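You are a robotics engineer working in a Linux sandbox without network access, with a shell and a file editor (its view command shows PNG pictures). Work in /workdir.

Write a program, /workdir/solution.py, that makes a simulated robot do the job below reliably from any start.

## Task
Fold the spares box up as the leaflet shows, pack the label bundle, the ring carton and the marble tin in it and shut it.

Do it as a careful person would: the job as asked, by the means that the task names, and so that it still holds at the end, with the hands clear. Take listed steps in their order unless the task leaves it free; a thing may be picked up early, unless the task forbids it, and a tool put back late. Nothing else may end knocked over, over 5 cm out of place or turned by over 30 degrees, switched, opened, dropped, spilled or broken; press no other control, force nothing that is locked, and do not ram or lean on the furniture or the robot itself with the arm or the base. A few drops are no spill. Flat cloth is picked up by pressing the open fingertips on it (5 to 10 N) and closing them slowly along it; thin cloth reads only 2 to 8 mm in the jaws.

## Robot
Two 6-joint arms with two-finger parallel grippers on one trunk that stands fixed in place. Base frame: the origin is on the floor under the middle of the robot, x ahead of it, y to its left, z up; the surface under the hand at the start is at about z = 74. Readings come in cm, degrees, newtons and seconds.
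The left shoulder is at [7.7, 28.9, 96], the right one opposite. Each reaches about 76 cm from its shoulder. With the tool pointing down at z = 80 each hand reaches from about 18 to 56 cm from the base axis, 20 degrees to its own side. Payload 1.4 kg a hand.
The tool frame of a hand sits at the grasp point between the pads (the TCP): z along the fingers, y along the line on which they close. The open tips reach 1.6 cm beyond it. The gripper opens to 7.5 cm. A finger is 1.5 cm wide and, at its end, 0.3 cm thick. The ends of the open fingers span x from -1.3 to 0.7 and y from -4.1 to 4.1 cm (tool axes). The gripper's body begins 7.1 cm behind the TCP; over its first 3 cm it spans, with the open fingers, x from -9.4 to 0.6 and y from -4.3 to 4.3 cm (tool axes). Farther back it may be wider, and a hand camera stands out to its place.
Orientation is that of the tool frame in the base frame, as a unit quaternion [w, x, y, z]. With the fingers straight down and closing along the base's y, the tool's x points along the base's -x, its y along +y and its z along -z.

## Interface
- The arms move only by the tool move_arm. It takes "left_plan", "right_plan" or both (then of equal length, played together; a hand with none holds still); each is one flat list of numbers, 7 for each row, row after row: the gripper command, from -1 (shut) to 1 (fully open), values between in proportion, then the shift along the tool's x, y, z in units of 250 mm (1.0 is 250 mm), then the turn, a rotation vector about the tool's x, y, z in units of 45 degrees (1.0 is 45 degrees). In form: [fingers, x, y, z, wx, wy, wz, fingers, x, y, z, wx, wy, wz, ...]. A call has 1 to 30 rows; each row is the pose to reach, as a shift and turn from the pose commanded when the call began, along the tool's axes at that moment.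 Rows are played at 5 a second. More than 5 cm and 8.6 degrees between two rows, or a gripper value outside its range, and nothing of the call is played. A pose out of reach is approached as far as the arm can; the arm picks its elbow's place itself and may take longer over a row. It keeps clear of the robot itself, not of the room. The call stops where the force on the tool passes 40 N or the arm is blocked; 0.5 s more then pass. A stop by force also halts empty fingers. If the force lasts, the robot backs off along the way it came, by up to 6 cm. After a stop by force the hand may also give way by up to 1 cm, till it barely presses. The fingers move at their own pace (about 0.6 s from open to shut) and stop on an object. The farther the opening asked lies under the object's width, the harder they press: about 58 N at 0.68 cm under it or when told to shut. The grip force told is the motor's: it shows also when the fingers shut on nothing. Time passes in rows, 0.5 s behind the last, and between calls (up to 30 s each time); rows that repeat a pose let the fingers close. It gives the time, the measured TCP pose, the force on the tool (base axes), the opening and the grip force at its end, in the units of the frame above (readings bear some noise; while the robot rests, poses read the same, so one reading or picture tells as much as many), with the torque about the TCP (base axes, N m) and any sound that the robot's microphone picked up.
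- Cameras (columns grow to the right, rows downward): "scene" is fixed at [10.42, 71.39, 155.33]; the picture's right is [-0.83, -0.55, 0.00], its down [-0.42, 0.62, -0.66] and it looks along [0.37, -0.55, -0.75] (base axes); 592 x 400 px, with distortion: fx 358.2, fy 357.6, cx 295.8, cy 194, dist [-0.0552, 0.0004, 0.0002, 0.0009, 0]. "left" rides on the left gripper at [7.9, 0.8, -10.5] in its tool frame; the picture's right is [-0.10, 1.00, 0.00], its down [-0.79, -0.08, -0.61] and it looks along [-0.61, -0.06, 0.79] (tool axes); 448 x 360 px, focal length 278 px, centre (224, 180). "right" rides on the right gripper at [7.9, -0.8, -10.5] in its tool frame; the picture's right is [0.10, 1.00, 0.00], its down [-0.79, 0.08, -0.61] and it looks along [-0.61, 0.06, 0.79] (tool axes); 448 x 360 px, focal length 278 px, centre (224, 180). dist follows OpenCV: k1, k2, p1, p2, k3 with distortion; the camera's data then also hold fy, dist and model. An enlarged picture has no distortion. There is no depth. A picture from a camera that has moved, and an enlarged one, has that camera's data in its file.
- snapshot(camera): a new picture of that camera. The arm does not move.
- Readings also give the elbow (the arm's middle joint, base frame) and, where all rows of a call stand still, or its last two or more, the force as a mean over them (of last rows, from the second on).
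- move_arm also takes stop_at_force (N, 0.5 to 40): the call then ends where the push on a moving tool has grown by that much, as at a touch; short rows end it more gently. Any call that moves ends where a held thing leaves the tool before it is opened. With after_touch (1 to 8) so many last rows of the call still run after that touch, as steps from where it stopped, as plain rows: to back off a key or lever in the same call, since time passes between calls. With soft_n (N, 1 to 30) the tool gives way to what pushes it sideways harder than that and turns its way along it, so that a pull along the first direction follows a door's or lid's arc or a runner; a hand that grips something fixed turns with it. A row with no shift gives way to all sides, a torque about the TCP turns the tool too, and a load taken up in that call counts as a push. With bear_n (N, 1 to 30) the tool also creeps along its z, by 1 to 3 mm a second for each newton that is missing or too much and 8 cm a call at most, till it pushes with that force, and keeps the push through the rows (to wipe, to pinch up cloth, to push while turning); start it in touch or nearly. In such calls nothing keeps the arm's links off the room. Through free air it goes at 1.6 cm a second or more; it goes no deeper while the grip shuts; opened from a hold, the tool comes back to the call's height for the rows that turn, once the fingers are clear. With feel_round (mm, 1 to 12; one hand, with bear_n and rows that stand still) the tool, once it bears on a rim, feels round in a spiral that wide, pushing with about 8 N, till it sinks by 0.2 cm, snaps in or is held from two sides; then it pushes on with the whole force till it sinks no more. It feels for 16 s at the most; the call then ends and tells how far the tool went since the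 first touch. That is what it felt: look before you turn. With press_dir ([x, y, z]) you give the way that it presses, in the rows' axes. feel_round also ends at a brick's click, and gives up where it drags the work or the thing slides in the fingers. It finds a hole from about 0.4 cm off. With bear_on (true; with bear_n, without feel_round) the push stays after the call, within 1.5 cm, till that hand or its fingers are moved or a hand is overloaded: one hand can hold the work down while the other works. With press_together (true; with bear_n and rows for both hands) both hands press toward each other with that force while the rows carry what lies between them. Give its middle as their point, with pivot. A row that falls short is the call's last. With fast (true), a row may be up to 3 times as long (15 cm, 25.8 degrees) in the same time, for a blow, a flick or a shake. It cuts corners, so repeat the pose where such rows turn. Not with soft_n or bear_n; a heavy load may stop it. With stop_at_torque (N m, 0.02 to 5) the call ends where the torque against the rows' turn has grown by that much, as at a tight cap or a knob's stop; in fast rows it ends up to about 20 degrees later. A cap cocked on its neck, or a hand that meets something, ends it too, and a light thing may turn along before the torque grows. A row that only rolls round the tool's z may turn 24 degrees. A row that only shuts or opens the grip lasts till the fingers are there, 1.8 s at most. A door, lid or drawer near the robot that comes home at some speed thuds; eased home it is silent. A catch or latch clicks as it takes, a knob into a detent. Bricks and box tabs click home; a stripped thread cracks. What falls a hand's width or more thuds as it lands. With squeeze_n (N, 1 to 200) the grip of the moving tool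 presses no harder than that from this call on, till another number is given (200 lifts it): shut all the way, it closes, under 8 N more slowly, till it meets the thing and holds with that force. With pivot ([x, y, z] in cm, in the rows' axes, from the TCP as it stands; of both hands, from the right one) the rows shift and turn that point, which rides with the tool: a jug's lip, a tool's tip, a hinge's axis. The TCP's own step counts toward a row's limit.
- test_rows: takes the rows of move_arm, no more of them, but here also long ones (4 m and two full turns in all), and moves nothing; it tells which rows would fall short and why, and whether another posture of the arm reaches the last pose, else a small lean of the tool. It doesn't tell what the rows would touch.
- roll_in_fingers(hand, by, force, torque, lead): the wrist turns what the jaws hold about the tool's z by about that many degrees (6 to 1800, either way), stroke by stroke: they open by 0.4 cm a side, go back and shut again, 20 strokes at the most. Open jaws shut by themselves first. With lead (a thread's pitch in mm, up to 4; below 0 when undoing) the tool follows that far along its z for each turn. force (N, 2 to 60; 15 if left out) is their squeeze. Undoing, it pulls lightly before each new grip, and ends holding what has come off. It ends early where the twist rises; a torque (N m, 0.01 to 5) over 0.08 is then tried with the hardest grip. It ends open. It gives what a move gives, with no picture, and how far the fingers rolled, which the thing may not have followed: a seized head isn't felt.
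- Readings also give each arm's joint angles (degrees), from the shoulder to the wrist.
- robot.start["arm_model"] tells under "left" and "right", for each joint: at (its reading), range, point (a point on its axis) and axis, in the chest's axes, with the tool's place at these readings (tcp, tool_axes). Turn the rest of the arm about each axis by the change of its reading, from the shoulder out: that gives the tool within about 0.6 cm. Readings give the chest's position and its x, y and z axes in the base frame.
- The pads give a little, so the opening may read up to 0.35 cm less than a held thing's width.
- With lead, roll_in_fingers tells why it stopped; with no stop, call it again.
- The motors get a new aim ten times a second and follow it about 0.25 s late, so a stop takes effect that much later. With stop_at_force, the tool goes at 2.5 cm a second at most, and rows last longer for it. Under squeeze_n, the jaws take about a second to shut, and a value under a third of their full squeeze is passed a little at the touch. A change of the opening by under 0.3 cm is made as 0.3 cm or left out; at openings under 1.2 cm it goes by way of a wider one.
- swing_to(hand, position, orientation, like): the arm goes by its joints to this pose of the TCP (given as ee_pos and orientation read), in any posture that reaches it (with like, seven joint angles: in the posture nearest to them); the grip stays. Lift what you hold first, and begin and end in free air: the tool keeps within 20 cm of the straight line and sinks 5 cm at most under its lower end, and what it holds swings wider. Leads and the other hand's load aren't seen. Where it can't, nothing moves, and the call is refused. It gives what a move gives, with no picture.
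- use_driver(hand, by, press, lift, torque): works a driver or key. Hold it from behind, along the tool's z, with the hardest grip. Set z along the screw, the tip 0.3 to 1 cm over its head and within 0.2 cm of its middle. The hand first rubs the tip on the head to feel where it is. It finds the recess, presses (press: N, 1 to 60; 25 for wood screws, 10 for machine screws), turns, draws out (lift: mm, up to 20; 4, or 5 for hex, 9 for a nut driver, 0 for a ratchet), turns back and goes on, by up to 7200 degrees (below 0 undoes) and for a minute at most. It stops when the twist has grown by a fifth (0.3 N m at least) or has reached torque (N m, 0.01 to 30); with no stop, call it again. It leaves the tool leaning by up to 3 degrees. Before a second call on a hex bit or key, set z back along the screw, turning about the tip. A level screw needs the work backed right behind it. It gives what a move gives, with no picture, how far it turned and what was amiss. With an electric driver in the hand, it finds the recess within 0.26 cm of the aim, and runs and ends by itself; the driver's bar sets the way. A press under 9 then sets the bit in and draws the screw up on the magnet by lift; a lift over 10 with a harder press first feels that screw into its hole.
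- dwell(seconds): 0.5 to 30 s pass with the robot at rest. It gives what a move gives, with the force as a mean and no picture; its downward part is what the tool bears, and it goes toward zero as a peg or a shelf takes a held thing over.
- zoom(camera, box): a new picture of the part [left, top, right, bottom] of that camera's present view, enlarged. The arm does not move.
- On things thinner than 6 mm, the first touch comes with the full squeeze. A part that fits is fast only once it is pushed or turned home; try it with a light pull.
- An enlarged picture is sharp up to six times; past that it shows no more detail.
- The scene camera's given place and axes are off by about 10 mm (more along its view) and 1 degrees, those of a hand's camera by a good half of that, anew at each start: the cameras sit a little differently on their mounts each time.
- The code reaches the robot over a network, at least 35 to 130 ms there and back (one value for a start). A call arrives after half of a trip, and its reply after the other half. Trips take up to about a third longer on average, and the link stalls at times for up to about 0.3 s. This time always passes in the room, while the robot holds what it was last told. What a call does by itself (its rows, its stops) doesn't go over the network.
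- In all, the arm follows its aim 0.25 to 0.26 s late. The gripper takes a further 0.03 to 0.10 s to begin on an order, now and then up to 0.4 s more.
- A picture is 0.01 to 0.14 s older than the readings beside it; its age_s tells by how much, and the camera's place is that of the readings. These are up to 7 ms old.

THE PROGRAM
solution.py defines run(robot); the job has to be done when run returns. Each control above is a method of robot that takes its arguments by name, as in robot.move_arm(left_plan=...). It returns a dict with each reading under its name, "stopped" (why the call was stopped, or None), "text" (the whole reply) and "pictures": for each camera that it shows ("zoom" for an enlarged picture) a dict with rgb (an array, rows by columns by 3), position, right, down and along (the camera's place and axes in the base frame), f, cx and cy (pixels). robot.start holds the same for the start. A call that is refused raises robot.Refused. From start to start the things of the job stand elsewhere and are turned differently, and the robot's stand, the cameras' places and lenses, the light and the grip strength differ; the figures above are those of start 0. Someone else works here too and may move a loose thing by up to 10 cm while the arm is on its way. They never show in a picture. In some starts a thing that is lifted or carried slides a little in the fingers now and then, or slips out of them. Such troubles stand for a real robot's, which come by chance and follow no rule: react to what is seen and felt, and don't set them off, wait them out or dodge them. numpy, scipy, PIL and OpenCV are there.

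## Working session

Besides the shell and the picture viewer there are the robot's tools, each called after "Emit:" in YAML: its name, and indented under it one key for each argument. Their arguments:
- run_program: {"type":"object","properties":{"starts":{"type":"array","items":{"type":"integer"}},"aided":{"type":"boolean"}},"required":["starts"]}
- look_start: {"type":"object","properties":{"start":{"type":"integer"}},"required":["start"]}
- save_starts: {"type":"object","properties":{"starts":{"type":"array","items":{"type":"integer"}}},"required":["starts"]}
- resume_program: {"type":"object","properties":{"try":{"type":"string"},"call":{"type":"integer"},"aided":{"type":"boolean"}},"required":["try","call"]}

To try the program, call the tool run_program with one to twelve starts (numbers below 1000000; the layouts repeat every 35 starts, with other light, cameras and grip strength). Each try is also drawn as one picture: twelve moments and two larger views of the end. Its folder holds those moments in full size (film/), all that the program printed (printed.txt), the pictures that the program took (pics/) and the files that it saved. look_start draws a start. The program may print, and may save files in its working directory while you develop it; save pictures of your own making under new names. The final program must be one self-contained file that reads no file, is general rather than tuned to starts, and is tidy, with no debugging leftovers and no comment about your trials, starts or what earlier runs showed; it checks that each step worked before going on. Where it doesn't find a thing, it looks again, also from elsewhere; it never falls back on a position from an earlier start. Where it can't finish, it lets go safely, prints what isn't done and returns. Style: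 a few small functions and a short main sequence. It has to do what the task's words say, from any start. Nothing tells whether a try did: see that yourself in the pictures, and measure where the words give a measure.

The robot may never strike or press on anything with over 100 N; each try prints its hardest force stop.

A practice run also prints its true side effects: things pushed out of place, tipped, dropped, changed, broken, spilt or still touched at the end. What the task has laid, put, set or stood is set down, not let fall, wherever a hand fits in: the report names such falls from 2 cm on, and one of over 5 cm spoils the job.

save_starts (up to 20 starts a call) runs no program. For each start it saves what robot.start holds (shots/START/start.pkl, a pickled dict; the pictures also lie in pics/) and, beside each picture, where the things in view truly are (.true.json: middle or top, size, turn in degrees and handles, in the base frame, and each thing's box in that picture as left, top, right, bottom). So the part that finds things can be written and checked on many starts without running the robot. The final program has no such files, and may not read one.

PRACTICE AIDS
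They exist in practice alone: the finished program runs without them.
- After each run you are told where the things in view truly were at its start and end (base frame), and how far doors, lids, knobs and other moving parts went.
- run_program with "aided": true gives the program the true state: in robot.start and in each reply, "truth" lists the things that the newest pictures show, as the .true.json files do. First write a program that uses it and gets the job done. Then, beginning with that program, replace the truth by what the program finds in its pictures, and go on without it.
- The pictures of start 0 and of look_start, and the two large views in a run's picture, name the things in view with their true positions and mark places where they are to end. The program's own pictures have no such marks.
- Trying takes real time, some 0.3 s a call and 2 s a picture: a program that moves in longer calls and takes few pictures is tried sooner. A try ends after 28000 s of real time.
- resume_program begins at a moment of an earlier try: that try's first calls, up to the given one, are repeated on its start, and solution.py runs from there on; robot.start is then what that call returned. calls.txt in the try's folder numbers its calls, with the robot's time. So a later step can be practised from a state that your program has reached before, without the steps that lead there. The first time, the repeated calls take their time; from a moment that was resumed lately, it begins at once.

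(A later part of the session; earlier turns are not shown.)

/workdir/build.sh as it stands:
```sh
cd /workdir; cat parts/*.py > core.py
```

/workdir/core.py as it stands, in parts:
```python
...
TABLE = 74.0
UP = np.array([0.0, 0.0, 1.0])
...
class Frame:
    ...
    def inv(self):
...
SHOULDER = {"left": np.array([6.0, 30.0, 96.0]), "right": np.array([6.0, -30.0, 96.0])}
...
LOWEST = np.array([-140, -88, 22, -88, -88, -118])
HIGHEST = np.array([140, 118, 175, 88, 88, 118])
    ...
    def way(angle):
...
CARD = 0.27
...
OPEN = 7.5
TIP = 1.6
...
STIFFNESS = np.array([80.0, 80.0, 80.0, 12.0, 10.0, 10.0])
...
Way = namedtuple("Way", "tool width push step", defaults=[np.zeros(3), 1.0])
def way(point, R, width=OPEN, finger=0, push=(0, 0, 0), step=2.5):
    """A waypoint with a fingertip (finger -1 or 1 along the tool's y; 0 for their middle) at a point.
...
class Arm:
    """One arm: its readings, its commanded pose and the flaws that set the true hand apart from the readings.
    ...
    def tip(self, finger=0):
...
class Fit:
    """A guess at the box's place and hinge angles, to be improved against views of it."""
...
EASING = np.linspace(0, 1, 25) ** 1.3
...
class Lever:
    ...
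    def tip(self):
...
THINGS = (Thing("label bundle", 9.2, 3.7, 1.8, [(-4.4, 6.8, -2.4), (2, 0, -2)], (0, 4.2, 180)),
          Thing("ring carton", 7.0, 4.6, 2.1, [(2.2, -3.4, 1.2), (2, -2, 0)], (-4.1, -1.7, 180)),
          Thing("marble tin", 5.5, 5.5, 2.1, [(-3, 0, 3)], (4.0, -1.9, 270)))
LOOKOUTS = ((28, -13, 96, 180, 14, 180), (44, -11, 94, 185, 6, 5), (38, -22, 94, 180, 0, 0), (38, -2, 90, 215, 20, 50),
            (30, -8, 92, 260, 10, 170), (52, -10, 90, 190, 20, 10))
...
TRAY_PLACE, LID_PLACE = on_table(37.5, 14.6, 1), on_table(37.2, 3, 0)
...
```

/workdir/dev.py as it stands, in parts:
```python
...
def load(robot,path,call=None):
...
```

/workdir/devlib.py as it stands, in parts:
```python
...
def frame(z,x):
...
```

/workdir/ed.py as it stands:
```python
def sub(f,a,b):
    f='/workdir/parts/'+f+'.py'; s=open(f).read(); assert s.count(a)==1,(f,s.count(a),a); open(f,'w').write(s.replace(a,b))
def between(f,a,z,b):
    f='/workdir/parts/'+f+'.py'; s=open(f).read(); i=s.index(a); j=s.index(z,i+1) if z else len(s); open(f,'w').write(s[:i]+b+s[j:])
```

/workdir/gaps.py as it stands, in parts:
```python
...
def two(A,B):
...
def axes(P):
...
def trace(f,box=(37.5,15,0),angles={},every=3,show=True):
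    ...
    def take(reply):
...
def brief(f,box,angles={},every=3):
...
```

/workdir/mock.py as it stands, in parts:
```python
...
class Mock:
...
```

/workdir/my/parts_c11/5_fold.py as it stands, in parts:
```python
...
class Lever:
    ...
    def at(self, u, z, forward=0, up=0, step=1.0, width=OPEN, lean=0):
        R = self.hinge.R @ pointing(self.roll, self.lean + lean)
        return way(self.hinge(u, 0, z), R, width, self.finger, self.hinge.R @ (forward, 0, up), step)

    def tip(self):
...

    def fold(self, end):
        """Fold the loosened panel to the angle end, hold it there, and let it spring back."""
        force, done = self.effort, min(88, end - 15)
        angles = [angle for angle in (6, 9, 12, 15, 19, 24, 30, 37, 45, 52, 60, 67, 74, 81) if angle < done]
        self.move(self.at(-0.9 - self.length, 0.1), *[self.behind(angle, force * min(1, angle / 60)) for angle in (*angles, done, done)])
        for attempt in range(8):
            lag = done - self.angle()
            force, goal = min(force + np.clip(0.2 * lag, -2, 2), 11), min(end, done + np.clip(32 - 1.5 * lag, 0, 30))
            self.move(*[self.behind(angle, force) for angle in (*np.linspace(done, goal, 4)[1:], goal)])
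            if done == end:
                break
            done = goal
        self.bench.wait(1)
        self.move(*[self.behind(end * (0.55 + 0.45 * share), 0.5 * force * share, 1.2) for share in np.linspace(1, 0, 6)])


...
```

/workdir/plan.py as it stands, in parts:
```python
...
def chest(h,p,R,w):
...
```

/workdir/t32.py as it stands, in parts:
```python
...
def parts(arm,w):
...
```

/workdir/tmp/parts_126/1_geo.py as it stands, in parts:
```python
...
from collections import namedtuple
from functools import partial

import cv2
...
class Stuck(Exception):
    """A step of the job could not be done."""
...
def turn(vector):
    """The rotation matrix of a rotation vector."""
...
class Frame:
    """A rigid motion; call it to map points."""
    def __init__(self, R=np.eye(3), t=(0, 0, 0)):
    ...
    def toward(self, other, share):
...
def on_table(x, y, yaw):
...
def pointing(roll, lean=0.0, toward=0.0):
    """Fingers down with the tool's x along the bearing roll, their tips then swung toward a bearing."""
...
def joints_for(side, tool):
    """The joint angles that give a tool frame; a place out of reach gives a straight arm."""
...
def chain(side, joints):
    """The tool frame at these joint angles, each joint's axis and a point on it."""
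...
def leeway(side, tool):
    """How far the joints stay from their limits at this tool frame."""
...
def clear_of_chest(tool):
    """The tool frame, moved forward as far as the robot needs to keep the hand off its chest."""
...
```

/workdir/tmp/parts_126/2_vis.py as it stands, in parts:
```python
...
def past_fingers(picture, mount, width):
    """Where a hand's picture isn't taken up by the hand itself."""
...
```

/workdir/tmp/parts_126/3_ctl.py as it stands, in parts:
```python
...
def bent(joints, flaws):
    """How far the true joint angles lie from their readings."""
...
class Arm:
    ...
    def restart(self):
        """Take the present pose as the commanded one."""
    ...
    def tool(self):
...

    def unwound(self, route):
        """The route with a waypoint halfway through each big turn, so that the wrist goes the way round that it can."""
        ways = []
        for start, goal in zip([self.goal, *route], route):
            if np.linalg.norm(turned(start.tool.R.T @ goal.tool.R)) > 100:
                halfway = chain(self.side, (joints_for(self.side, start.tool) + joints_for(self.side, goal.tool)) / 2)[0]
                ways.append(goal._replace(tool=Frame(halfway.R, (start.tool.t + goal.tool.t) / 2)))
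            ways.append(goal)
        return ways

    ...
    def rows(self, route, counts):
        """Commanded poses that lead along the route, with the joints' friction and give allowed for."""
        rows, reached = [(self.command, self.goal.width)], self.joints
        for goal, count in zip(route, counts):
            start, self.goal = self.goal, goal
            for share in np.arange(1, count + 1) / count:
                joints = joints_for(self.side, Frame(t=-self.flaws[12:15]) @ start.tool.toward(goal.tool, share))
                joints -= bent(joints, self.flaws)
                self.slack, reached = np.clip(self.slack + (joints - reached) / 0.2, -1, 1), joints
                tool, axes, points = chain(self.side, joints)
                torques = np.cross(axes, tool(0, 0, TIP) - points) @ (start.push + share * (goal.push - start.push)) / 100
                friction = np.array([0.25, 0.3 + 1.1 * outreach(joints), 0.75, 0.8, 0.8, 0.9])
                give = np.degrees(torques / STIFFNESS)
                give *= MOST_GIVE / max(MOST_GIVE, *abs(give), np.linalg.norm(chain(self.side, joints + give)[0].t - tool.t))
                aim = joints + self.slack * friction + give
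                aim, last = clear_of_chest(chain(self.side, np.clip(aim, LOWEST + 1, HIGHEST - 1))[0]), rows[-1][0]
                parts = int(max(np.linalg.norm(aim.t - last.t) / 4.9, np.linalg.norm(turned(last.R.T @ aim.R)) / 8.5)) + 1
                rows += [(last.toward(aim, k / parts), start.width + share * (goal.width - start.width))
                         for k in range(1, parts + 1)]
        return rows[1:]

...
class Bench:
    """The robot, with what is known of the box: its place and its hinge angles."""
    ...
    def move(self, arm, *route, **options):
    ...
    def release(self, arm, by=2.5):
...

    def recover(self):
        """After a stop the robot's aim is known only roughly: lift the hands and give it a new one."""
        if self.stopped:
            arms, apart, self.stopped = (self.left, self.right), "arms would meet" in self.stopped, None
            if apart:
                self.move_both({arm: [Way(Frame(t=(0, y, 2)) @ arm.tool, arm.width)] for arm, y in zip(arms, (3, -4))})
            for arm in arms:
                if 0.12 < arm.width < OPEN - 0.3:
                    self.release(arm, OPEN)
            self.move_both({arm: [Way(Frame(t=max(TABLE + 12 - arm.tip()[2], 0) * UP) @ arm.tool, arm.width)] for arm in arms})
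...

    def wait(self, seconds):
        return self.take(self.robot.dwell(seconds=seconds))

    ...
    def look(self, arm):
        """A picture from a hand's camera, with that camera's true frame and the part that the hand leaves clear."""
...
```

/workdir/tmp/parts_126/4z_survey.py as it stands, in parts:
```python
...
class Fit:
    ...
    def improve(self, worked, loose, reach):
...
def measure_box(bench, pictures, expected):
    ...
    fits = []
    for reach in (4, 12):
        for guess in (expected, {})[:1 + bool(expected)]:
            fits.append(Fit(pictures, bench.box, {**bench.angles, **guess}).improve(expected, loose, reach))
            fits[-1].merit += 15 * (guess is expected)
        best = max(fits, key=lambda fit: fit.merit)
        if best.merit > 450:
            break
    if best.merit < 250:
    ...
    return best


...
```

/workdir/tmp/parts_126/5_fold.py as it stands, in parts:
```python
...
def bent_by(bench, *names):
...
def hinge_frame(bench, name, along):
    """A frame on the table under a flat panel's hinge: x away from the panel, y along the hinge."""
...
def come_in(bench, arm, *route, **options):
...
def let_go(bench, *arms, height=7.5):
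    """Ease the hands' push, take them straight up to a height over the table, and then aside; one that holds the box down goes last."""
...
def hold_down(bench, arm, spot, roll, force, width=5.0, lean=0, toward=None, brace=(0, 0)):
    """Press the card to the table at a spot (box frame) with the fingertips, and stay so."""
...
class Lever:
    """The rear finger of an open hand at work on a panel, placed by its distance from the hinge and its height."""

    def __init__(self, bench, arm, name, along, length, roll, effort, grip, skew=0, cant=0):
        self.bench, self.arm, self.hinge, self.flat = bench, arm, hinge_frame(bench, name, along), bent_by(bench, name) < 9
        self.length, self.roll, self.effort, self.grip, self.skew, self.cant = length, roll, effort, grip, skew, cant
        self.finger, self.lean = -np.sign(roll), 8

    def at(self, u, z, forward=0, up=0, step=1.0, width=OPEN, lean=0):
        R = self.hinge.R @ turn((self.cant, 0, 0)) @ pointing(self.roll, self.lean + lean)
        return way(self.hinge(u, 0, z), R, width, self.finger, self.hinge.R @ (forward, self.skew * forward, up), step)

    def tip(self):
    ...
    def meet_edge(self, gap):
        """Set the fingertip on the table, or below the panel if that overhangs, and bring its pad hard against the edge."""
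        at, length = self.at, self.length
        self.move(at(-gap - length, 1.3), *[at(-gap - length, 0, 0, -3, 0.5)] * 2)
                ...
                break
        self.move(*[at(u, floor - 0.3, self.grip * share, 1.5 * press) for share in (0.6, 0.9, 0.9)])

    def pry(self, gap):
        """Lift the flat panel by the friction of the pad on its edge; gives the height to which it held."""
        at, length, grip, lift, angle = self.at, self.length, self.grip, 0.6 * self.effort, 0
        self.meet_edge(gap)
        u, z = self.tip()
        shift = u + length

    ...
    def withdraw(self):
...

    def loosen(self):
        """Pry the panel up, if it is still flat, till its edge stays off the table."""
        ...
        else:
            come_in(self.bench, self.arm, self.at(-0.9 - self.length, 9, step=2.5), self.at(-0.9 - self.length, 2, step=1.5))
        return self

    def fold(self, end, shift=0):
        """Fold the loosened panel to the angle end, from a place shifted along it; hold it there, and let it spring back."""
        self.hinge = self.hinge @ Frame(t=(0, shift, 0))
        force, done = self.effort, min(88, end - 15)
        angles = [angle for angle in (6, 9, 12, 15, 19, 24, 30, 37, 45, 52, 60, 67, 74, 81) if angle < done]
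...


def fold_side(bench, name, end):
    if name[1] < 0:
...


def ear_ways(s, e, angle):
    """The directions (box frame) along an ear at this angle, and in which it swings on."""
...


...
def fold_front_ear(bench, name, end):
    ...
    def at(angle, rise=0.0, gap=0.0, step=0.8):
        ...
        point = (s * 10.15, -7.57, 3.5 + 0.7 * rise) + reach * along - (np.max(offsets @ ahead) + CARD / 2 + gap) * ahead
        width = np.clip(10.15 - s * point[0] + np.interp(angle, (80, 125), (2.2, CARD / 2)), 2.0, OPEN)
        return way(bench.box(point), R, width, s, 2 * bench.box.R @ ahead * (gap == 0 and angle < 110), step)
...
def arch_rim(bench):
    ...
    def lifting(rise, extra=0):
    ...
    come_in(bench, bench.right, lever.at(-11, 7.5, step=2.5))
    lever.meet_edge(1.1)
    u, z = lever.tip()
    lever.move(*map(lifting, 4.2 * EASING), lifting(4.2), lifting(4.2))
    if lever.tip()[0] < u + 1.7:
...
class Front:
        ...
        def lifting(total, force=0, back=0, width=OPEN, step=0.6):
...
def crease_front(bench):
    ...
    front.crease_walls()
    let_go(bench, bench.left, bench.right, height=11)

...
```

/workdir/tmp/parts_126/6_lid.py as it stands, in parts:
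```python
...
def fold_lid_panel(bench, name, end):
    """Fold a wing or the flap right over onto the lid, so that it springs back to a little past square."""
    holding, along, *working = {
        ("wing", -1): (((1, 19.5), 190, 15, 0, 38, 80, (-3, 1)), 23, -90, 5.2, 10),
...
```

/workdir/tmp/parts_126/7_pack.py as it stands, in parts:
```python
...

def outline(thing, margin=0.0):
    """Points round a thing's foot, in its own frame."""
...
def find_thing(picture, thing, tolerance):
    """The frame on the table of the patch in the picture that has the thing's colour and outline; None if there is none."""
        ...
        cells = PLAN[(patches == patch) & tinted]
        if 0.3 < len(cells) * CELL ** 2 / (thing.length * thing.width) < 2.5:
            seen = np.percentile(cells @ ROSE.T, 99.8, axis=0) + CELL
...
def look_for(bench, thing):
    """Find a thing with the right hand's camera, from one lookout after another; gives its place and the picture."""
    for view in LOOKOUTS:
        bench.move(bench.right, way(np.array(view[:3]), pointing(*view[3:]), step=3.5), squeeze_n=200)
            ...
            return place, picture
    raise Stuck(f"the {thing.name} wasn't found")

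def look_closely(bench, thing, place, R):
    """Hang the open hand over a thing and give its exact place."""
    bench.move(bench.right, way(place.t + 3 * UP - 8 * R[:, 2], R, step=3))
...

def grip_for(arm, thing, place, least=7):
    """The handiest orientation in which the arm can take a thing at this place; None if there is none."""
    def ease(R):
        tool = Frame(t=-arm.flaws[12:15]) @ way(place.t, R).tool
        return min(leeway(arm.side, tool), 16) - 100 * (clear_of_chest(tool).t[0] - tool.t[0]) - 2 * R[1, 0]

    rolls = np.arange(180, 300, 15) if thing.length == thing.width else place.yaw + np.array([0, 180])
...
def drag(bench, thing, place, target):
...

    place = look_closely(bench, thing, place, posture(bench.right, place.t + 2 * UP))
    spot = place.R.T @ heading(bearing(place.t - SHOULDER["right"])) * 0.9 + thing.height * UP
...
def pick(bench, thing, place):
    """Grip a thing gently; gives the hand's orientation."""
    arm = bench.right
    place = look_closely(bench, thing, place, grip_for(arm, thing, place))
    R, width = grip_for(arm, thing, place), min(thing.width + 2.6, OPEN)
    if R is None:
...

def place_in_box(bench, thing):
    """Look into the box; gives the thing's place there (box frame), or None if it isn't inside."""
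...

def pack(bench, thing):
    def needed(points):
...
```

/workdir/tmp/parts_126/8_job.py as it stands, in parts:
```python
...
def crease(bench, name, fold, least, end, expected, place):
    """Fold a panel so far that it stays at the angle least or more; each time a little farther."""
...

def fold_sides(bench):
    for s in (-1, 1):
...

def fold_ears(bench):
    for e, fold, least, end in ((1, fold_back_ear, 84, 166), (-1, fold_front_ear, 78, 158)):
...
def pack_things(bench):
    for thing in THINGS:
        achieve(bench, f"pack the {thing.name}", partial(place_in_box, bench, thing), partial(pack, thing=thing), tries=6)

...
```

```bash
cd /workdir && cat > e6.py <<'X'
from ed import *
# ---- lever
sub('5_fold','''    def __init__(self, bench, arm, name, along, length, roll, effort, grip, skew=0, cant=0):
        self.bench, self.arm, self.hinge, self.flat = bench, arm, hinge_frame(bench, name, along), bent_by(bench, name) < 9
        self.length, self.roll, self.effort, self.grip, self.skew, self.cant = length, roll, effort, grip, skew, cant
''','''    def __init__(self, bench, arm, name, along, length, roll, effort, grip):
        self.bench, self.arm, self.hinge, self.flat = bench, arm, hinge_frame(bench, name, along), bent_by(bench, name) < 9
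        self.length, self.roll, self.effort, self.grip = length, roll, effort, grip
''')
sub('5_fold','''        R = self.hinge.R @ turn((self.cant, 0, 0)) @ pointing(self.roll, self.lean + lean)
        return way(self.hinge(u, 0, z), R, width, self.finger, self.hinge.R @ (forward, self.skew * forward, up), step)
''','''        R = self.hinge.R @ pointing(self.roll, self.lean + lean)
        return way(self.hinge(u, 0, z), R, width, self.finger, self.hinge.R @ (forward, 0, up), step)
''')
sub('5_fold','''        """Set the fingertip on the table, or below the panel if that overhangs, and bring its pad hard against the edge."""
''','''        """Set the fingertip down, below the panel if that overhangs, and push its pad against the edge; tells whether that resists."""
''')
sub('5_fold','''                break
        self.move(*[at(u, floor - 0.3, self.grip * share, 1.5 * press) for share in (0.6, 0.9, 0.9)])

    def pry(self, gap):
        """Lift the flat panel by the friction of the pad on its edge; gives the height to which it held."""
        at, length, grip, lift, angle = self.at, self.length, self.grip, 0.6 * self.effort, 0
        self.meet_edge(gap)
''','''                break
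        if u > 1.6 - length:
            return False
        self.move(*[at(u, floor - 0.3, self.grip * share, 1.5 * press) for share in (0.6, 0.9, 0.9)])
        return True

    def pry(self):
        """Lift the flat panel by the friction of the pad on its edge; gives the height to which it held."""
        at, length, grip, lift, angle = self.at, self.length, self.grip, 0.6 * self.effort, 0
''')
between('5_fold','    def loosen(self):','        else:\n            come_in(self.bench, self.arm, self.at(-0.9','''    def loosen(self, gaps):
        """Pry the panel up, if it is still flat, till its edge stays off the table; each try begins one of the gaps behind it."""
        if self.flat:
            come_in(self.bench, self.arm, self.at(2 - self.length, 7.5, step=2.5, width=3), self.at(1 - self.length, 3.5, step=2, width=5))
            for gap in gaps:
                if not self.meet_edge(gap) or self.pry() > 2.1:
                    break
            self.withdraw()
''')
sub('5_fold','''    def fold(self, end, shift=0):
        """Fold the loosened panel to the angle end, from a place shifted along it; hold it there, and let it spring back."""
        self.hinge = self.hinge @ Frame(t=(0, shift, 0))
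''','''    def fold(self, end):
        """Fold the loosened panel to the angle end, hold it there, and let it spring back."""
''')
between('5_fold','def fold_side(bench, name, end):','def ear_ways','''def side_lever(bench, name):
    return Lever(bench, bench.left, name, 3.5 if name[1] < 0 else -3, 5.3, 90, 5.3, 11)


def fold_side(bench, name, end):
    holding, gaps = {-1: (((7, -5), 235, 18, 0, 30, 115, (-6, 0)), (1.1, 0.5, 1.9)),
                     1: (((-4.5, 1), 275, 18, 0, 30, 50, (3, 0)), (1.1, 1.9, 0.6))}[name[1]]
    hold_down(bench, bench.right, *holding)
    side_lever(bench, name).loosen(gaps).fold(end)
    let_go(bench, bench.left, bench.right)


''')
sub('5_fold','np.interp(angle, (80, 125), (2.2, CARD / 2))','np.interp(angle, (95, 130), (3.0, CARD / 2))')
between('5_fold','    lever.meet_edge(1.1)\n','    u, z = lever.tip()\n    lever.move(lever.at(u - 0.5, z)','''    if lever.meet_edge(1.3):
        u, z = lever.tip()
        lever.move(*map(lifting, 4.2 * EASING), lifting(4.2), lifting(4.2))
        if lever.tip()[0] < u + 1.7:
            lever.move(*[lifting(4.5, 2)] * 5)
''')
# ---- lid panels
between('6_lid','    holding, along, *working = {','    let_go(bench, bench.left, bench.right, height=11)','''    holding, gaps, along, *working = {
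        ("wing", -1): (((1, 19.5), 190, 15, 0, 38, 80, (-3, 1)), (1.1, 0.5, 1.9), 23, -90, 5.2, 10),
        ("wing", 1): (((-3, 16), 290, 16, 0, 31, 76, (3, 1)), (1.3, 2.1, 0.8), -19.7, 90, 4.5, 9),
        "flap": (((-3, 19.5), 150, 16, 0, 35, 80, (0, 4)), (2.2, 1.7, 2.8), -3, -90, 4.2, 10)}[name]
    lever = Lever(bench, bench.left, name, along, 4.45, *working)
    bench.move(bench.left, lever.at(-3, 13, step=3, width=3))
    hold_down(bench, bench.right, *holding)
    lever.loosen(gaps).fold(end)
''')
# ---- arm
sub('3_ctl','''    def unwound(self, route):''','''    def joints_at(self, tool):
        """The joints' readings when the hand truly is at this tool frame."""
        joints = joints_for(self.side, Frame(t=-self.flaws[12:15]) @ tool)
        return joints - bent(joints, self.flaws)

    def crowding(self, tool):
        """By how much the robot would keep the hand from this tool frame, for fear of its chest."""
        read = chain(self.side, self.joints_at(tool))[0]
        return clear_of_chest(read).t[0] - read.t[0]

    def unwound(self, route):''')
sub('3_ctl','''                joints = joints_for(self.side, Frame(t=-self.flaws[12:15]) @ start.tool.toward(goal.tool, share))
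                joints -= bent(joints, self.flaws)
''','''                joints = self.joints_at(start.tool.toward(goal.tool, share))
''')
between('3_ctl','    def recover(self):','    def wait(self','''    def lift_clear(self, arm, aside):
        """Open a hand that may hold something, and take it up and by so much toward its own side."""
        if 0.12 < arm.width < OPEN - 0.3:
            with suppress(Stuck):
                self.release(arm, OPEN)
        shift = (0, aside * np.sign(SHOULDER[arm.side][1]), max(TABLE + 12 - arm.tip()[2], 0))
        with suppress(Stuck):
            self.move(arm, Way(Frame(t=shift) @ arm.tool, arm.width, step=1.2 + aside / 2))

    def recover(self):
        """After a stop the robot's aim is known only roughly: lift the hands, a shut one last, and give it a new one."""
        if self.stopped:
            arms = sorted((self.left, self.right), key=lambda arm: -arm.width)
            for aside in (0, 4, 7):
                if self.stopped:
                    self.stopped = None
                    for arm in arms:
                        self.lift_clear(arm, aside)
            for arm in arms:
                arm.restart()
                x, y, z, w = Rotation.from_matrix(arm.command.R).as_quat()
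                self.take(self.robot.swing_to(hand=arm.side, position=arm.command.t.tolist(), orientation=[w, x, y, z]))

''')
sub('1_geo','from functools import partial','from contextlib import suppress\nfrom functools import partial')
# ---- survey
sub('4z_survey','''    for reach in (4, 12):
        for guess in (expected, {})[:1 + bool(expected)]:
            fits.append(Fit(pictures, bench.box, {**bench.angles, **guess}).improve(expected, loose, reach))
            fits[-1].merit += 15 * (guess is expected)
        best = max(fits, key=lambda fit: fit.merit)
        if best.merit > 450:
''','''    for reach, twist, enough in ((4, 0, 450), (12, 0, 300), (12, 35, 400), (12, -35, 0)):
        for guess in (expected, {})[:1 + bool(expected)]:
            fits.append(Fit(pictures, bench.box @ Frame(turn(twist * UP)), {**bench.angles, **guess}).improve(expected, loose, reach))
            fits[-1].merit += 15 * (guess is expected) - 2 * abs(twist)
        best = max(fits, key=lambda fit: fit.merit)
        if best.merit > enough:
''')
# ---- things
sub('7_pack','''def outline(thing, margin=0.0):''','''def stances(thing):
    """The thing as it lies flat and, unless it is round, as it lies on its side."""
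    return [thing, thing._replace(width=thing.height, height=thing.width)][:1 + (thing.length > thing.width)]


def outline(thing, margin=0.0):''')
sub('7_pack','(thing.length * thing.width) < 2.5','(thing.length * max(thing.width, thing.height)) < 2.5')
between('7_pack','    for view in LOOKOUTS:','    raise Stuck(f"the {thing.name} wasn','''    for stance, view in product(stances(thing), LOOKOUTS):
        bench.move(bench.right, way(np.array(view[:3]), pointing(*view[3:]), step=3.5), squeeze_n=200)
        picture = bench.look(bench.right)
        place = find_thing(picture, stance, 0.7)
        if place:
            return place, picture
''')
sub('1_geo','from functools import partial','from functools import partial\nfrom itertools import product')
between('7_pack','    """Hang the open hand over a thing','def grip_for','''    """Hang the open hand over a thing; gives its stance and its exact place."""
    bench.move(bench.right, way(place.t + 3 * UP - 8 * R[:, 2], R, step=3))
    picture = bench.look(bench.right)
    for stance in stances(thing):
        seen = find_thing(picture, stance, 0.55)
        if seen and np.linalg.norm(seen.t - place.t) < 4:
            return stance, seen
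    raise Stuck(f"the {thing.name} isn't where it was seen")


''')
sub('7_pack','''        tool = Frame(t=-arm.flaws[12:15]) @ way(place.t, R).tool
        return min(leeway(arm.side, tool), 16) - 100 * (clear_of_chest(tool).t[0] - tool.t[0]) - 2 * R[1, 0]
''','''        tool = way(place.t, R).tool
        return min(leeway(arm.side, Frame(t=-arm.flaws[12:15]) @ tool), 16) - 100 * arm.crowding(tool) - 2 * R[1, 0]
''')
sub('7_pack','    place = look_closely(bench, thing, place, posture','    thing, place = look_closely(bench, thing, place, posture')
sub('7_pack','''    """Grip a thing gently; gives the hand's orientation."""''','''    """Grip a thing gently, across its width."""''')
sub('7_pack','    place = look_closely(bench, thing, place, grip_for','    thing, place = look_closely(bench, thing, place, grip_for')
sub('7_pack','min(thing.width + 2.6, OPEN)','min(thing.width + 2.9, OPEN)')
between('7_pack','def place_in_box','def pack(','''def is_packed(bench, thing):
    """Look into the box, and tell whether the thing lies there."""
    bench.move(bench.right, way(bench.box(-3, -2, 11), bench.box.R @ pointing(195), step=3))
    picture = bench.look(bench.right)
    places = [(stance, find_thing(picture, stance, 0.7)) for stance in stances(thing)]
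    return any(place and np.all(abs(bench.box.inv(place(outline(stance)))[:, :2] - (0, 0.6)) < (9.2, 7.0)) for stance, place in places)


''')
sub('8_job','partial(place_in_box, bench, thing)','partial(is_packed, bench, thing)')
between('8_job','def fold_sides(bench):','def fold_ears','''def near_side_place(bench):
    """The tray's place, or one as much farther out as the left hand needs to get behind the near side."""
    behind = Frame(t=(-3, 0, 0)) @ TRAY_PLACE @ bench.box.inv @ side_lever(bench, ("side", -1)).at(-6.5, 0).tool
    return Frame(t=(max(bench.left.crowding(behind) - 2, 0), 0, 0)) @ TRAY_PLACE


def fold_sides(bench):
    for s, place in ((-1, near_side_place(bench)), (1, TRAY_PLACE)):
        crease(bench, ("side", s), fold_side, 80, 157 - 2 * s, {("ear", s, 1): -15, ("ear", s, -1): -15, ("side", s): 84}, place)


''')
X
python3 e6.py && sh build.sh && cat > t42.py <<'X'
from gaps import *
import glob
for T in ((37.5,14.6,1),(39.5,16,-3),(36.5,13,5),(41,14.6,1)):
    print(T,brief(lambda b:fold_side(b,('side',-1),159),T),'|',brief(lambda b:fold_side(b,('side',1),155),T))
for T in ((37.2,3,0),(37.6,5.4,-2)):
  for n in (('wing',-1),('wing',1),'flap'): print(n,T,brief(lambda b:fold_lid_panel(b,n,174 if n!='flap' else 98),T,{}))
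for f in sorted(glob.glob('runs/126_*/ck_set_up.pkl')):
    b=pickle.load(open(f,'rb'))[0]; print(f[9:17],b.box.t[:2].round(1),near_side_place(b).t[0].round(1),end=' | ')
print()
P=pickle.load(open('runs/126_start8/pics.pkl','rb'))
t=THINGS[1]
for p in P:
    if p['n']>388 and p['n']<436 and p['cam']=='right':
        q=dict(p['pic'],camera=p['camera']); tool,w=p['hands']['right']; q['clear']=past_fingers(q,tool.inv@p['camera'],w)
        print(p['n'],[(lambda f: f and (f.t[:2].round(1),round(f.yaw)))(find_thing(q,s,0.55)) for s in stances(t)])
X
python3 t42.py
```

```text
(37.5, 14.6, 1) arm 6.7pry hand 11.4pry axis 21.6hfpry lim 1 | arm 4.5pry hand 7.1pry axis 22.4uwlet_ lim 11
(39.5, 16, -3) arm 7.1pry hand 11.7pry axis 22.3hfpry lim 1 | arm 5.0pry hand 7.6hold axis 20.6ufwith lim 6
(36.5, 13, 5) arm 6.3pry hand 11.1pry axis 20.9hfpry lim 1 | arm 4.3pry hand 7.0pry axis 23.8uhlet_ lim 11
(41, 14.6, 1) arm 6.4pry hand 10.5pry axis 21.2hfpry lim 1 | arm 5.1pry hand 7.5hold axis 21.2ufwith lim 2
('wing', -1) (37.2, 3, 0) arm 2.4pry hand 0.3let_ axis 22.3whlet_ lim 10
('wing', 1) (37.2, 3, 0) arm 3.4pry hand 5.8pry axis 18.0fwlet_ lim 7
flap (37.2, 3, 0) arm 5.4pry hand 4.9let_ axis 23.8whlet_ lim 27
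('wing', -1) (37.6, 5.4, -2) arm 3.7pry hand 0.8let_ axis 23.5whlet_ lim 14
('wing', 1) (37.6, 5.4, -2) arm 2.9let_ hand 5.3let_ axis 16.9uwhold lim 4
flap (37.6, 5.4, -2) arm 5.1pry hand 4.9let_ axis 23.7whlet_ lim 25
start1/c [37.1 13.4] 37.7 | start10/ [37.7 14.4] 38.3 | start11/ [38.5 15.1] 37.5 | start12/ [37.5 12.8] 37.7 | start13/ [37.7 14.5] 38.8 | start14/ [38.8 14.9] 37.8 | start15/ [36.6 14.3] 37.7 | start3/c [34.5 18.4] 38.1 | start5/c [38.1 15. ] 37.7 | start7/c [37.4 14.3] 37.9 | start8/c [38.3 15.4] 38.4 | start9/c [39.5 16.1] 37.5 | 
390 [None, None]
392 [None, None]
395 [None, None]
397 [None, None]
399 [(array([ 57.5, -16.8]), 90), None]
409 [None, None]
411 [None, None]
414 [None, None]
416 [None, None]
418 [None, (array([ 58. , -14.5]), 91)]
422 [None, None]
424 [None, None]
427 [None, None]
429 [None, None]
431 [None, (array([ 58. , -14.6]), 91)]
435 [None, None]
```

```bash
cd /workdir && cat > t43.py <<'X'
from gaps import *
import core
_plan=Arm.plan; J=[]
def plan(a,rows):
    fr=sys._getframe(1)
    while fr.f_code.co_name in ('move','work','move_both','come_in','mb','<dictcomp>'): fr=fr.f_back
    j=np.array([joints_for(a.side,r[0]) for r in rows]); m=np.minimum(j-LOWEST,HIGHEST-j); i,k=np.unravel_index(m.argmin(),m.shape)
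    if m.min()<12: print(a.side,fr.f_code.co_name,'J',k+1,j[i].round())
    return _plan(a,rows)
Arm.plan=plan
trace(lambda b:fold_side(b,('side',-1),159),(37.5,14.6,1),show=False)
X
python3 t43.py
```

```text
right trace J 4 [33. 18. 85. 76. -0. 28.]
right hold_down J 3 [ 34.  97.  23.  71.  40. -20.]
right let_go J 3 [ 33.  83.  23.  74.  47. -19.]
```

```bash
cd /workdir && cat > t43.py <<'X'
from gaps import *
def near(hold):
    def f(b):
        hold_down(b,b.right,*hold); near.j=joints_for('right',b.right.goal.tool).round(); side_lever(b,('side',-1)).loosen((1.1,)).fold(159); let_go(b,b.left,b.right)
    return f
for hold in (((7,-5),235,18,0,30,115,(-6,0)),((5,-5),235,18,0,25,100,(-6,0)),((5,-6),235,18,0,25,80,(-6,0)),((4,-6),235,18,0,20,100,(-6,0)),((7,-6),235,18,0,25,80,(-6,0)),((7,-6),235,18,0,20,60,(-6,0)),((3,-6),235,18,0,25,115,(-6,0))):
    for T in ((37.5,14.6,1),(39.5,16,3)): print(hold,T[0],brief(near(hold),T,every=4),near.j)
X
python3 t43.py
```

```text
((7, -5), 235, 18, 0, 30, 115, (-6, 0)) 37.5 arm 6.7pry hand 11.4pry axis 21.7hfpry lim 1 [ 33.  91.  14.  68.  48. -20.]
((7, -5), 235, 18, 0, 30, 115, (-6, 0)) 39.5 arm 6.4pry hand 10.5pry axis 21.2hfpry lim 1 [ 33.  91.  14.  70.  48. -22.]
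((5, -5), 235, 18, 0, 25, 100, (-6, 0)) 37.5 arm 1.0pry hand 5.6pry axis 16.0hfpry lim 13 [ 40.  71.  45.  49.  24. -13.]
((5, -5), 235, 18, 0, 25, 100, (-6, 0)) 39.5 arm 4.5pry hand 8.2pry axis 19.4hfpry lim 17 [ 35.  74.  47.  38.  42. -14.]
((5, -6), 235, 18, 0, 25, 80, (-6, 0)) 37.5 arm -0.5pry hand 3.6pry axis 14.6hfpry lim 28 [ 42.  61.  64.  35.  15. -11.]
((5, -6), 235, 18, 0, 25, 80, (-6, 0)) 39.5 arm -0.7pry hand 3.6pry axis 14.2hfpry lim 13 [ 42.  70.  46.  44.  16. -13.]
((4, -6), 235, 18, 0, 20, 100, (-6, 0)) 37.5 arm 0.1pry hand 4.6pry axis 15.0hfpry lim 16 [ 42.  69.  48.  51.  20. -12.]
((4, -6), 235, 18, 0, 20, 100, (-6, 0)) 39.5 arm 2.9pry hand 6.8pry axis 18.0hfpry lim 18 [ 37.  72.  47.  43.  34. -15.]
((7, -6), 235, 18, 0, 25, 80, (-6, 0)) 37.5 arm 1.0pry hand 5.3pry axis 15.8hfpry lim 25 [ 41.  66.  55.  39.  16. -12.]
((7, -6), 235, 18, 0, 25, 80, (-6, 0)) 39.5 arm 1.5pry hand 6.0pry axis 16.4hfpry lim 18 [ 39.  70.  48.  38.  21. -14.]
((7, -6), 235, 18, 0, 20, 60, (-6, 0)) 37.5 arm -1.4pry hand 2.9pry axis 13.3hfpry lim 23 [ 44.  66.  54.  41.   6. -11.]
((7, -6), 235, 18, 0, 20, 60, (-6, 0)) 39.5 arm -1.5pry hand 2.6pry axis 13.4hfpry lim 22 [ 43.  67.  52.  36.   9. -13.]
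((3, -6), 235, 18, 0, 25, 115, (-6, 0)) 37.5 arm 3.9pry hand 7.5pry axis 19.0hfpry lim 13 [ 36.  73.  45.  52.  39. -16.]
((3, -6), 235, 18, 0, 25, 115, (-6, 0)) 39.5 arm 5.6pry hand 9.9pry axis 20.5hfpry lim 1 [ 34.  91.  14.  68.  49. -21.]
```

```bash
cd /workdir && cat > t44.py <<'X'
from gaps import *
import itertools
Ts=((37.5,14.6,1),(39.5,16.5,3),(37.3,12.6,-2))
L={}
_plan=Arm.plan
for T in Ts:
    L[T]=[]
    def plan(a,rows):
        if a.side=='left': L[T]+= [r[0] for r in rows[::4]]
        return _plan(a,rows)
    Arm.plan=plan
    trace(lambda b:side_lever(b,('side',-1)).loosen((1.1,)).fold(159),T,every=99,show=False)
    L[T]=sorted(L[T][4:],key=lambda p:-p.t[0])[:12:4]+sorted(L[T][4:],key=lambda p:-chain('left',joints_for('left',p))[2][4][0])[:2]
Arm.plan=_plan
b=Bench(mock.Mock(17)); out=[]
for x,y,roll,lean,tow in itertools.product((3,5,7),(-7,-5,-3),(200,235,270),(20,27,34),(90,100,110,120)):
    worst=[99,99,99]; poses=[]
    for T in Ts:
        b.box=on_table(*T); p=b.box(x,y,CARD); R=pointing(roll+T[2],lean,tow+T[2]); a=b.right
        w=way(p,R,0,push=b.box.R@(-6,0,-18)); a.goal=w; a.joints=a.joints_at(w.tool); a.command=w.tool; a.slack[:]=0
        c=a.rows([w],[1])[-1][0]; lim=min(leeway('right',c),a.joints[2]-22)
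        worst[0]=min(worst[0],lim)
        if lim<12: break
        worst[1]=min(worst[1],*[axes({'left':(q.t,q.R),'right':(c.t,c.R)})[0] for q in L[T]]); poses.append(c)
    if worst[0]>=12: out.append((round(worst[1],1),round(worst[0]),x,y,roll,lean,tow,poses))
out.sort(key=lambda o:-o[0])
for o in out[:14]:
    g=[two(coll.parts('left',q.t,q.R,7.5),coll.parts('right',c.t,c.R,0)) for T,c in zip(Ts,o[-1]) for q in L[T][::2]]
    print(o[:-1],'arm %.1f hand %.1f'%(min(x[1][0] for x in g),min(x[0][0] for x in g)))
X
time python3 t44.py
```

```text
(np.float64(20.8), 13, 7, -7, 200, 34, 90) arm 6.1 hand 10.8
(np.float64(19.9), 29, 5, -7, 200, 34, 90) arm 5.1 hand 9.9
(np.float64(19.5), 24, 3, -7, 200, 34, 100) arm 4.5 hand 9.9
(np.float64(19.0), 19, 7, -7, 235, 34, 90) arm 4.4 hand 8.0
(np.float64(18.9), 40, 3, -7, 200, 34, 90) arm 4.3 hand 8.8
(np.float64(18.4), 15, 5, -7, 200, 27, 90) arm 3.7 hand 8.4
(np.float64(18.4), 21, 5, -5, 200, 34, 90) arm 3.6 hand 8.7
(np.float64(18.1), 13, 7, -7, 270, 34, 100) arm 3.5 hand 5.4
(np.float64(18.0), 15, 3, -5, 200, 34, 100) arm 3.1 hand 8.7
(np.float64(17.9), 13, 3, -7, 200, 27, 100) arm 3.1 hand 8.0
(np.float64(17.9), 32, 5, -7, 235, 34, 90) arm 3.1 hand 6.7
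(np.float64(17.5), 28, 3, -7, 235, 34, 100) arm 2.6 hand 6.5
(np.float64(17.4), 29, 3, -7, 200, 27, 90) arm 2.5 hand 7.1
(np.float64(17.4), 34, 3, -5, 200, 34, 90) arm 2.5 hand 7.5
real	0m2.825s
user	0m2.937s
sys	0m0.075s
```

```bash
cd /workdir; cat t40.py; grep -n "Panel\|PANELS" parts/2_vis.py | head; sed -n 1,45p parts/2_vis.py
```

```text
from gaps import *
import itertools
def near(hold,along,roll):
    def f(b):
        hold_down(b,b.right,*hold); L=Lever(b,b.left,('side',-1),along,5.3,roll,5.3,11.5)
        L.move(L.at(-4.5,7,step=9)); L.move(L.at(-5.3,0,11.5,-3,9)); L.move(L.at(-4.0,3.5,11,-2,9)); L.move(L.behind(100,7,9)); L.move(L.behind(159,7,9))
    return f
R=[]
C=list(itertools.product((6,8.5),(-6,-3),(235,270),(95,115),(30,),(3,4.5),(90,)))
for x,y,roll,tw,lean,along,r in C[int(sys.argv[1])::2]:
    o=trace(near(((x,y),roll,18,0,lean,tw,(-6,0)),along,r),(38,14.6,1),{},30,False)[-4:]
    a,h,ax,lim=min(r[1][0] for r in o),min(r[2][0] for r in o),min(r[4][0] for r in o),min(r[3] for r in o)
    R.append((min(a+1,h,ax-13.5,lim/3),(x,y,roll,tw,lean,along),'%.1f %.1f %.1f %.0f'%(a,h,ax,lim)))
for r in sorted(R)[::-1][:6]: print(*r[1:])
4:Panel = namedtuple("Panel", "parent hinge axis corners")
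15:        "floor": Panel(None, (0, 0), (1, 0), both([(10.15, -7.9), (10.15, 7.9)])),
16:        "front": Panel("floor", (0, -7.9), (-1, 0), both([(10.2, -13.23), (10.2, -7.9)])),
17:        "top": Panel("front", (0, -13.23), (-1, 0), both([(9.95, -13.92), (9.95, -13.23)])),
18:        "inner": Panel("top", (0, -13.92), (-1, 0), both(
20:        "back": Panel("floor", (0, 7.9), (1, 0), both([(10.1, 7.9), (10.1, 13.19)])),
21:        "lid": Panel("back", (0, 13.19), (1, 0), both([(9.7, 13.19), (9.7, 27.92)])),
22:        "flap": Panel("lid", (0, 27.92), (1, 0), both([(9.3, 27.92), (8.3, 32.35)])),
28:        panels["side", s] = Panel("floor", (s * 10.15, 0), (0, -s), [(s * x, y) for x, y in side][::s])
29:        panels["wing", s] = Panel("lid", (s * 9.7, 0), (0, -s), [(s * x, y) for x, y in wing][::s])
# ---------------------------------------------------------------- the box's shape

CARD = 0.27
Panel = namedtuple("Panel", "parent hinge axis corners")


def both(corners):
    """Complete the corners of a panel that is symmetric about the box's middle line."""
    return corners + [(-x, y) for x, y in reversed(corners)]


def box_panels():
    """The blank's panels in flat box coordinates, each after its parent; -1 is the near side."""
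    panels = {
        "floor": Panel(None, (0, 0), (1, 0), both([(10.15, -7.9), (10.15, 7.9)])),
        "front": Panel("floor", (0, -7.9), (-1, 0), both([(10.2, -13.23), (10.2, -7.9)])),
        "top": Panel("front", (0, -13.23), (-1, 0), both([(9.95, -13.92), (9.95, -13.23)])),
        "inner": Panel("top", (0, -13.92), (-1, 0), both(
            [(3.9, -19.1), (4.1, -19.4), (7.1, -19.4), (7.3, -19.1), (9.7, -19.1), (9.93, -13.92)])),
        "back": Panel("floor", (0, 7.9), (1, 0), both([(10.1, 7.9), (10.1, 13.19)])),
        "lid": Panel("back", (0, 13.19), (1, 0), both([(9.7, 13.19), (9.7, 27.92)])),
        "flap": Panel("lid", (0, 27.92), (1, 0), both([(9.3, 27.92), (8.3, 32.35)])),
    }
    ear = [(10.4, 7.57), (15.3, 7.57), (15.3, 11.5), (14.3, 13.45), (10.4, 13.45)]
    wing = [(9.7, 13.7), (11.3, 14.6), (12.8, 16.3), (14.15, 18.6), (14.15, 25.4), (9.7, 27.2)]
    for s in (-1, 1):
        side = [(10.15, -7.57), (15.45, -7.57), (15.45, 7.57), (10.15, 7.57)]
        panels["side", s] = Panel("floor", (s * 10.15, 0), (0, -s), [(s * x, y) for x, y in side][::s])
        panels["wing", s] = Panel("lid", (s * 9.7, 0), (0, -s), [(s * x, y) for x, y in wing][::s])
        for e in (-1, 1):
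            panels["ear", s, e] = Panel(("side", s), (0, e * 7.57), (e, 0), [(s * x, e * y) for x, y in ear][::s * e])
    return panels


PANELS = box_panels()


def folded(angles):
    """For each panel, the frame that takes its flat coordinates to where these hinge angles put it."""
    frames = {None: Frame()}
    turns = turn([angles.get(name, 0) * np.array([*panel.axis, 0.0]) for name, panel in PANELS.items()])
    for (name, panel), R in zip(PANELS.items(), turns):
        pivot = np.array([*panel.hinge, CARD / 2])
        frames[name] = frames[panel.parent] @ Frame(R, pivot - R @ pivot)
    return np.array([frames[name].R for name in PANELS]), np.array([frames[name].t for name in PANELS])
```

```bash
cd /workdir && for s in 10 1 12 3; do echo == $s; grep -m9 "meet_edge\| pry \|come_in" runs/126_start$s/log.txt | cut -c1-120; done; echo; grep "meet_edge l\| pry l" runs/126_start1/log.txt | head -6 | cut -c1-120
```

```text
== 10
122 come_in l 6.3,1.9,0.0 e-0.7,-0.1,-0.2 F3,3,20 w0.0 
123 come_in r -12.3,-2.9,3.4 e-0.3,-0.5,-0.4 F-0,-1,1 w5.0 
124 meet_edge r -12.7,-3.0,0.6 e0.2,-0.5,0.1 F-1,-1,10 w7.5 
125 meet_edge r -11.6,-2.8,0.7 e0.6,-0.3,0.1 F-6,-5,3 w7.5 
126 meet_edge r -11.4,-2.8,0.6 e0.2,-0.4,0.3 F-10,-6,7 w7.5 
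127 pry r -11.1,-2.8,1.8 e0.1,-0.3,-0.4 F-10,-2,-4 w7.5 [36.8,14.5 1] ls=10
128 pry r -6.3,-1.9,3.9 e4.2,0.5,0.7 F2,1,-2 w7.5 [37.2,14.4 2] ls=0
129 pry r -7.2,-2.6,4.8 e0.0,-0.1,-0.3 F-3,-5,0 w7.5 [37.1,14.4 2] 
131 meet_edge r -12.1,-3.0,0.6 e-0.1,-0.5,0.1 F0,0,8 w7.5 
== 1
102 come_in l 6.2,2.0,-0.1 e-0.8,0.0,-0.4 F3,2,20 w0.0 
103 come_in r -12.3,-2.8,3.4 e-0.3,-0.3,-0.5 F-0,1,0 w5.0 
104 meet_edge r -13.1,-2.9,0.5 e-0.3,-0.5,-0.0 F0,-2,9 w7.5 [38.7,14.3 3] 
105 meet_edge r -11.5,-2.8,0.8 e1.1,-0.3,0.2 F-5,-6,3 w7.5 
106 meet_edge r -11.2,-2.8,0.6 e0.2,-0.3,0.4 F-11,-6,5 w7.5 
107 pry r -11.0,-2.8,1.6 e0.0,-0.3,-0.5 F-9,-1,-4 w7.5 [38.8,14.3 3] ls=8
108 pry r -10.6,-3.2,2.3 e-0.1,-0.7,-0.8 F-10,-3,-4 w7.5 [39.0,14.1 4] ls=16
109 pry r -3.1,-1.6,6.3 e6.4,0.9,2.2 F2,-0,-0 w7.5 ls=10
110 pry r -4.1,-2.5,4.9 e-0.2,-0.0,-0.1 F-4,-5,0 w7.5 
== 12
74 come_in l 6.0,1.5,0.1 e-1.0,-0.5,-0.2 F3,2,21 w0.0 
75 come_in r -12.2,-2.8,3.4 e-0.3,-0.3,-0.4 F-0,1,1 w5.0 [38.1,13.4 -3] 
76 meet_edge r -13.1,-2.8,0.8 e-0.3,-0.3,0.2 F0,-3,9 w7.5 
77 meet_edge r -11.5,-2.7,0.9 e1.0,-0.2,0.1 F-4,-5,4 w7.5 
78 meet_edge r -10.9,-2.6,0.9 e0.7,-0.1,0.4 F-10,-6,5 w7.5 
79 pry r -10.6,-2.6,2.0 e0.1,-0.1,-0.4 F-10,-2,-3 w7.5 ls=10
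80 pry r -10.1,-2.9,2.6 e-0.1,-0.4,-0.7 F-11,0,-3 w7.5 [38.3,13.3 -3] ls=18
81 pry r -2.5,-1.6,6.3 e6.5,0.8,2.0 F-0,-2,-1 w7.5 ls=9
82 pry r -3.4,-2.5,4.7 e-0.1,-0.0,-0.3 F-4,-5,-1 w7.5 [38.3,13.3 -2] 
== 3
114 come_in l 6.2,1.9,0.1 e-0.8,-0.1,-0.2 F4,2,19 w0.0 
115 come_in r -12.3,-2.9,3.4 e-0.3,-0.5,-0.5 F0,0,0 w5.0 
116 meet_edge r -12.3,-3.0,0.5 e0.5,-0.5,0.0 F-0,-4,8 w7.4 
117 meet_edge r -11.4,-3.0,0.6 e0.4,-0.5,0.1 F-7,-6,4 w7.5 
118 meet_edge r -11.2,-3.0,0.6 e0.2,-0.5,0.3 F-11,-7,5 w7.5 
119 pry r -11.0,-2.9,1.7 e0.0,-0.5,-0.5 F-10,-1,-4 w7.5 ls=9
120 pry r -10.5,-3.2,2.5 e-0.1,-0.7,-0.6 F-12,-3,-2 w7.5 [37.2,15.0 -1] ls=19
121 pry r -2.9,-1.8,6.0 e6.6,0.7,1.9 F-1,-1,-1 w7.5 ls=8
122 pry r -3.9,-2.5,4.8 e-0.2,-0.0,-0.2 F-3,-6,0 w7.5 

135 meet_edge l 12.5,3.0,0.2 e-0.3,0.0,-0.3 F3,-1,7 w7.5 
136 meet_edge l 11.5,2.7,0.3 e-0.5,-0.3,0.1 F8,-1,3 w7.5 
137 meet_edge l 11.3,2.7,0.2 e-0.2,-0.3,0.3 F6,-0,3 w7.5 
138 pry l 11.2,2.7,1.3 e0.1,-0.3,-0.5 F13,-1,-3 w7.5 [38.9,13.9 5] rs=10
139 pry l 10.9,2.8,2.2 e0.3,-0.2,-0.5 F11,-1,-2 w7.5 [38.9,14.0 5] rs=22
140 pry l 10.2,2.8,3.4 e0.3,-0.2,-0.3 F12,-0,-0 w7.5 rs=36
```

```bash
cd /workdir && cat > t44.py <<'X'
from gaps import *
import itertools
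Ts=((37.5,14.6,1),(39.5,16.3,3),(37.3,13,-2))
_plan=Arm.plan; b=Bench(mock.Mock(17)); out=[]
for along in (-3,-1,1,3,5):
  L={}
  for T in Ts:
    L[T]=[]
    def plan(a,rows):
        if a.side=='left': L[T]+= [r[0] for r in rows[::4]]
        return _plan(a,rows)
    Arm.plan=plan
    trace(lambda b:Lever(b,b.left,('side',-1),along,5.3,90,5.3,11).loosen((1.1,)).fold(159),T,every=99,show=False)
    L[T]=sorted(L[T][4:],key=lambda p:-p.t[0])[:12:4]+sorted(L[T][4:],key=lambda p:-chain('left',joints_for('left',p))[2][4][0])[:2]
  Arm.plan=_plan
  for x,off,roll,lean,tow in itertools.product((4,6,8,9.3),(2,4,5.5),(180,205,235,270),(24,30,36,42),(60,70,80,90,100,110)):
    y=along-off
    if y<-7.2: continue
    worst=[99,99,99]; poses=[]
    for T in Ts:
        b.box=on_table(*T); p=b.box(x,y,CARD); R=pointing(roll+T[2],lean,tow+T[2]); a=b.right
        w=way(p,R,0,push=b.box.R@(-6,0,-18)); a.goal=w; a.joints=a.joints_at(w.tool); a.command=w.tool; a.slack[:]=0
        if a.joints[2]<38: worst[0]=0; break
        c=a.rows([w],[1])[-1][0]; lim=min(leeway('right',c),a.joints[2]-22)
        worst[0]=min(worst[0],lim)
        if lim<10: break
        tool,ax,pts=chain('right',a.joints); give=abs(np.degrees(np.cross(ax,tool(0,0,TIP)-pts)@w.push/100/STIFFNESS)).max()
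        worst[1]=min(worst[1],*[axes({'left':(q.t,q.R),'right':(c.t,c.R)})[0] for q in L[T]]); poses.append(c)
    if worst[0]>=10 and give<13: out.append((round(float(worst[1]),1),round(worst[0]),round(give),'along',along,'off',off,x,roll,lean,tow,(poses,L)))
out.sort(key=lambda o:-o[0])
for off in (2,4,5.5):
  for o in [o for o in out if o[6]==off][:7]:
    g=[two(coll.parts('left',q.t,q.R,7.5),coll.parts('right',c.t,c.R,0)) for T,c in zip(Ts,o[-1][0]) for q in o[-1][1][T][::2]]
    print(*o[:-1],'arm %.1f hand %.1f'%(min(x[1][0] for x in g),min(x[0][0] for x in g)))
X
time python3 t44.py
```

```text
17.1 21 13 along -1 off 2 9.3 180 42 80 arm 3.0 hand 4.4
17.0 28 13 along -3 off 2 9.3 180 42 80 arm 3.0 hand 4.3
16.6 30 13 along -1 off 2 8 180 42 80 arm 2.3 hand 3.8
16.5 36 13 along -3 off 2 8 180 42 80 arm 2.4 hand 3.9
16.5 24 11 along -1 off 2 6 180 42 90 arm 2.3 hand 3.2
16.4 31 11 along -3 off 2 6 180 42 90 arm 2.4 hand 3.2
16.1 27 13 along -3 off 2 9.3 205 42 80 arm 2.3 hand 5.8
18.6 21 13 along 1 off 4 9.3 180 42 80 arm 4.5 hand 4.9
18.5 23 10 along -3 off 4 8 180 42 90 arm 4.5 hand 4.7
18.5 28 13 along -1 off 4 9.3 180 42 80 arm 4.3 hand 4.8
18.4 34 12 along -3 off 4 9.3 180 42 80 arm 4.4 hand 4.8
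18.0 24 11 along 1 off 4 6 180 42 90 arm 3.9 hand 4.0
18.0 30 13 along 1 off 4 8 180 42 80 arm 3.9 hand 4.4
17.9 41 12 along -3 off 4 8 180 42 80 arm 3.7 hand 4.3
19.8 19 13 along 3 off 5.5 9.3 180 42 80 arm 5.8 hand 6.9
19.7 21 10 along -1 off 5.5 8 180 42 90 arm 5.6 hand 5.5
19.6 26 13 along 1 off 5.5 9.3 180 42 80 arm 5.7 hand 5.6
19.5 32 12 along -1 off 5.5 9.3 180 42 80 arm 5.3 hand 5.5
19.2 22 11 along 3 off 5.5 6 180 42 90 arm 5.1 hand 6.3
19.1 29 11 along 1 off 5.5 6 180 42 90 arm 5.0 hand 4.9
19.1 34 13 along 1 off 5.5 8 180 42 80 arm 5.0 hand 5.1
real	0m32.711s
user	0m32.658s
sys	0m0.100s
```

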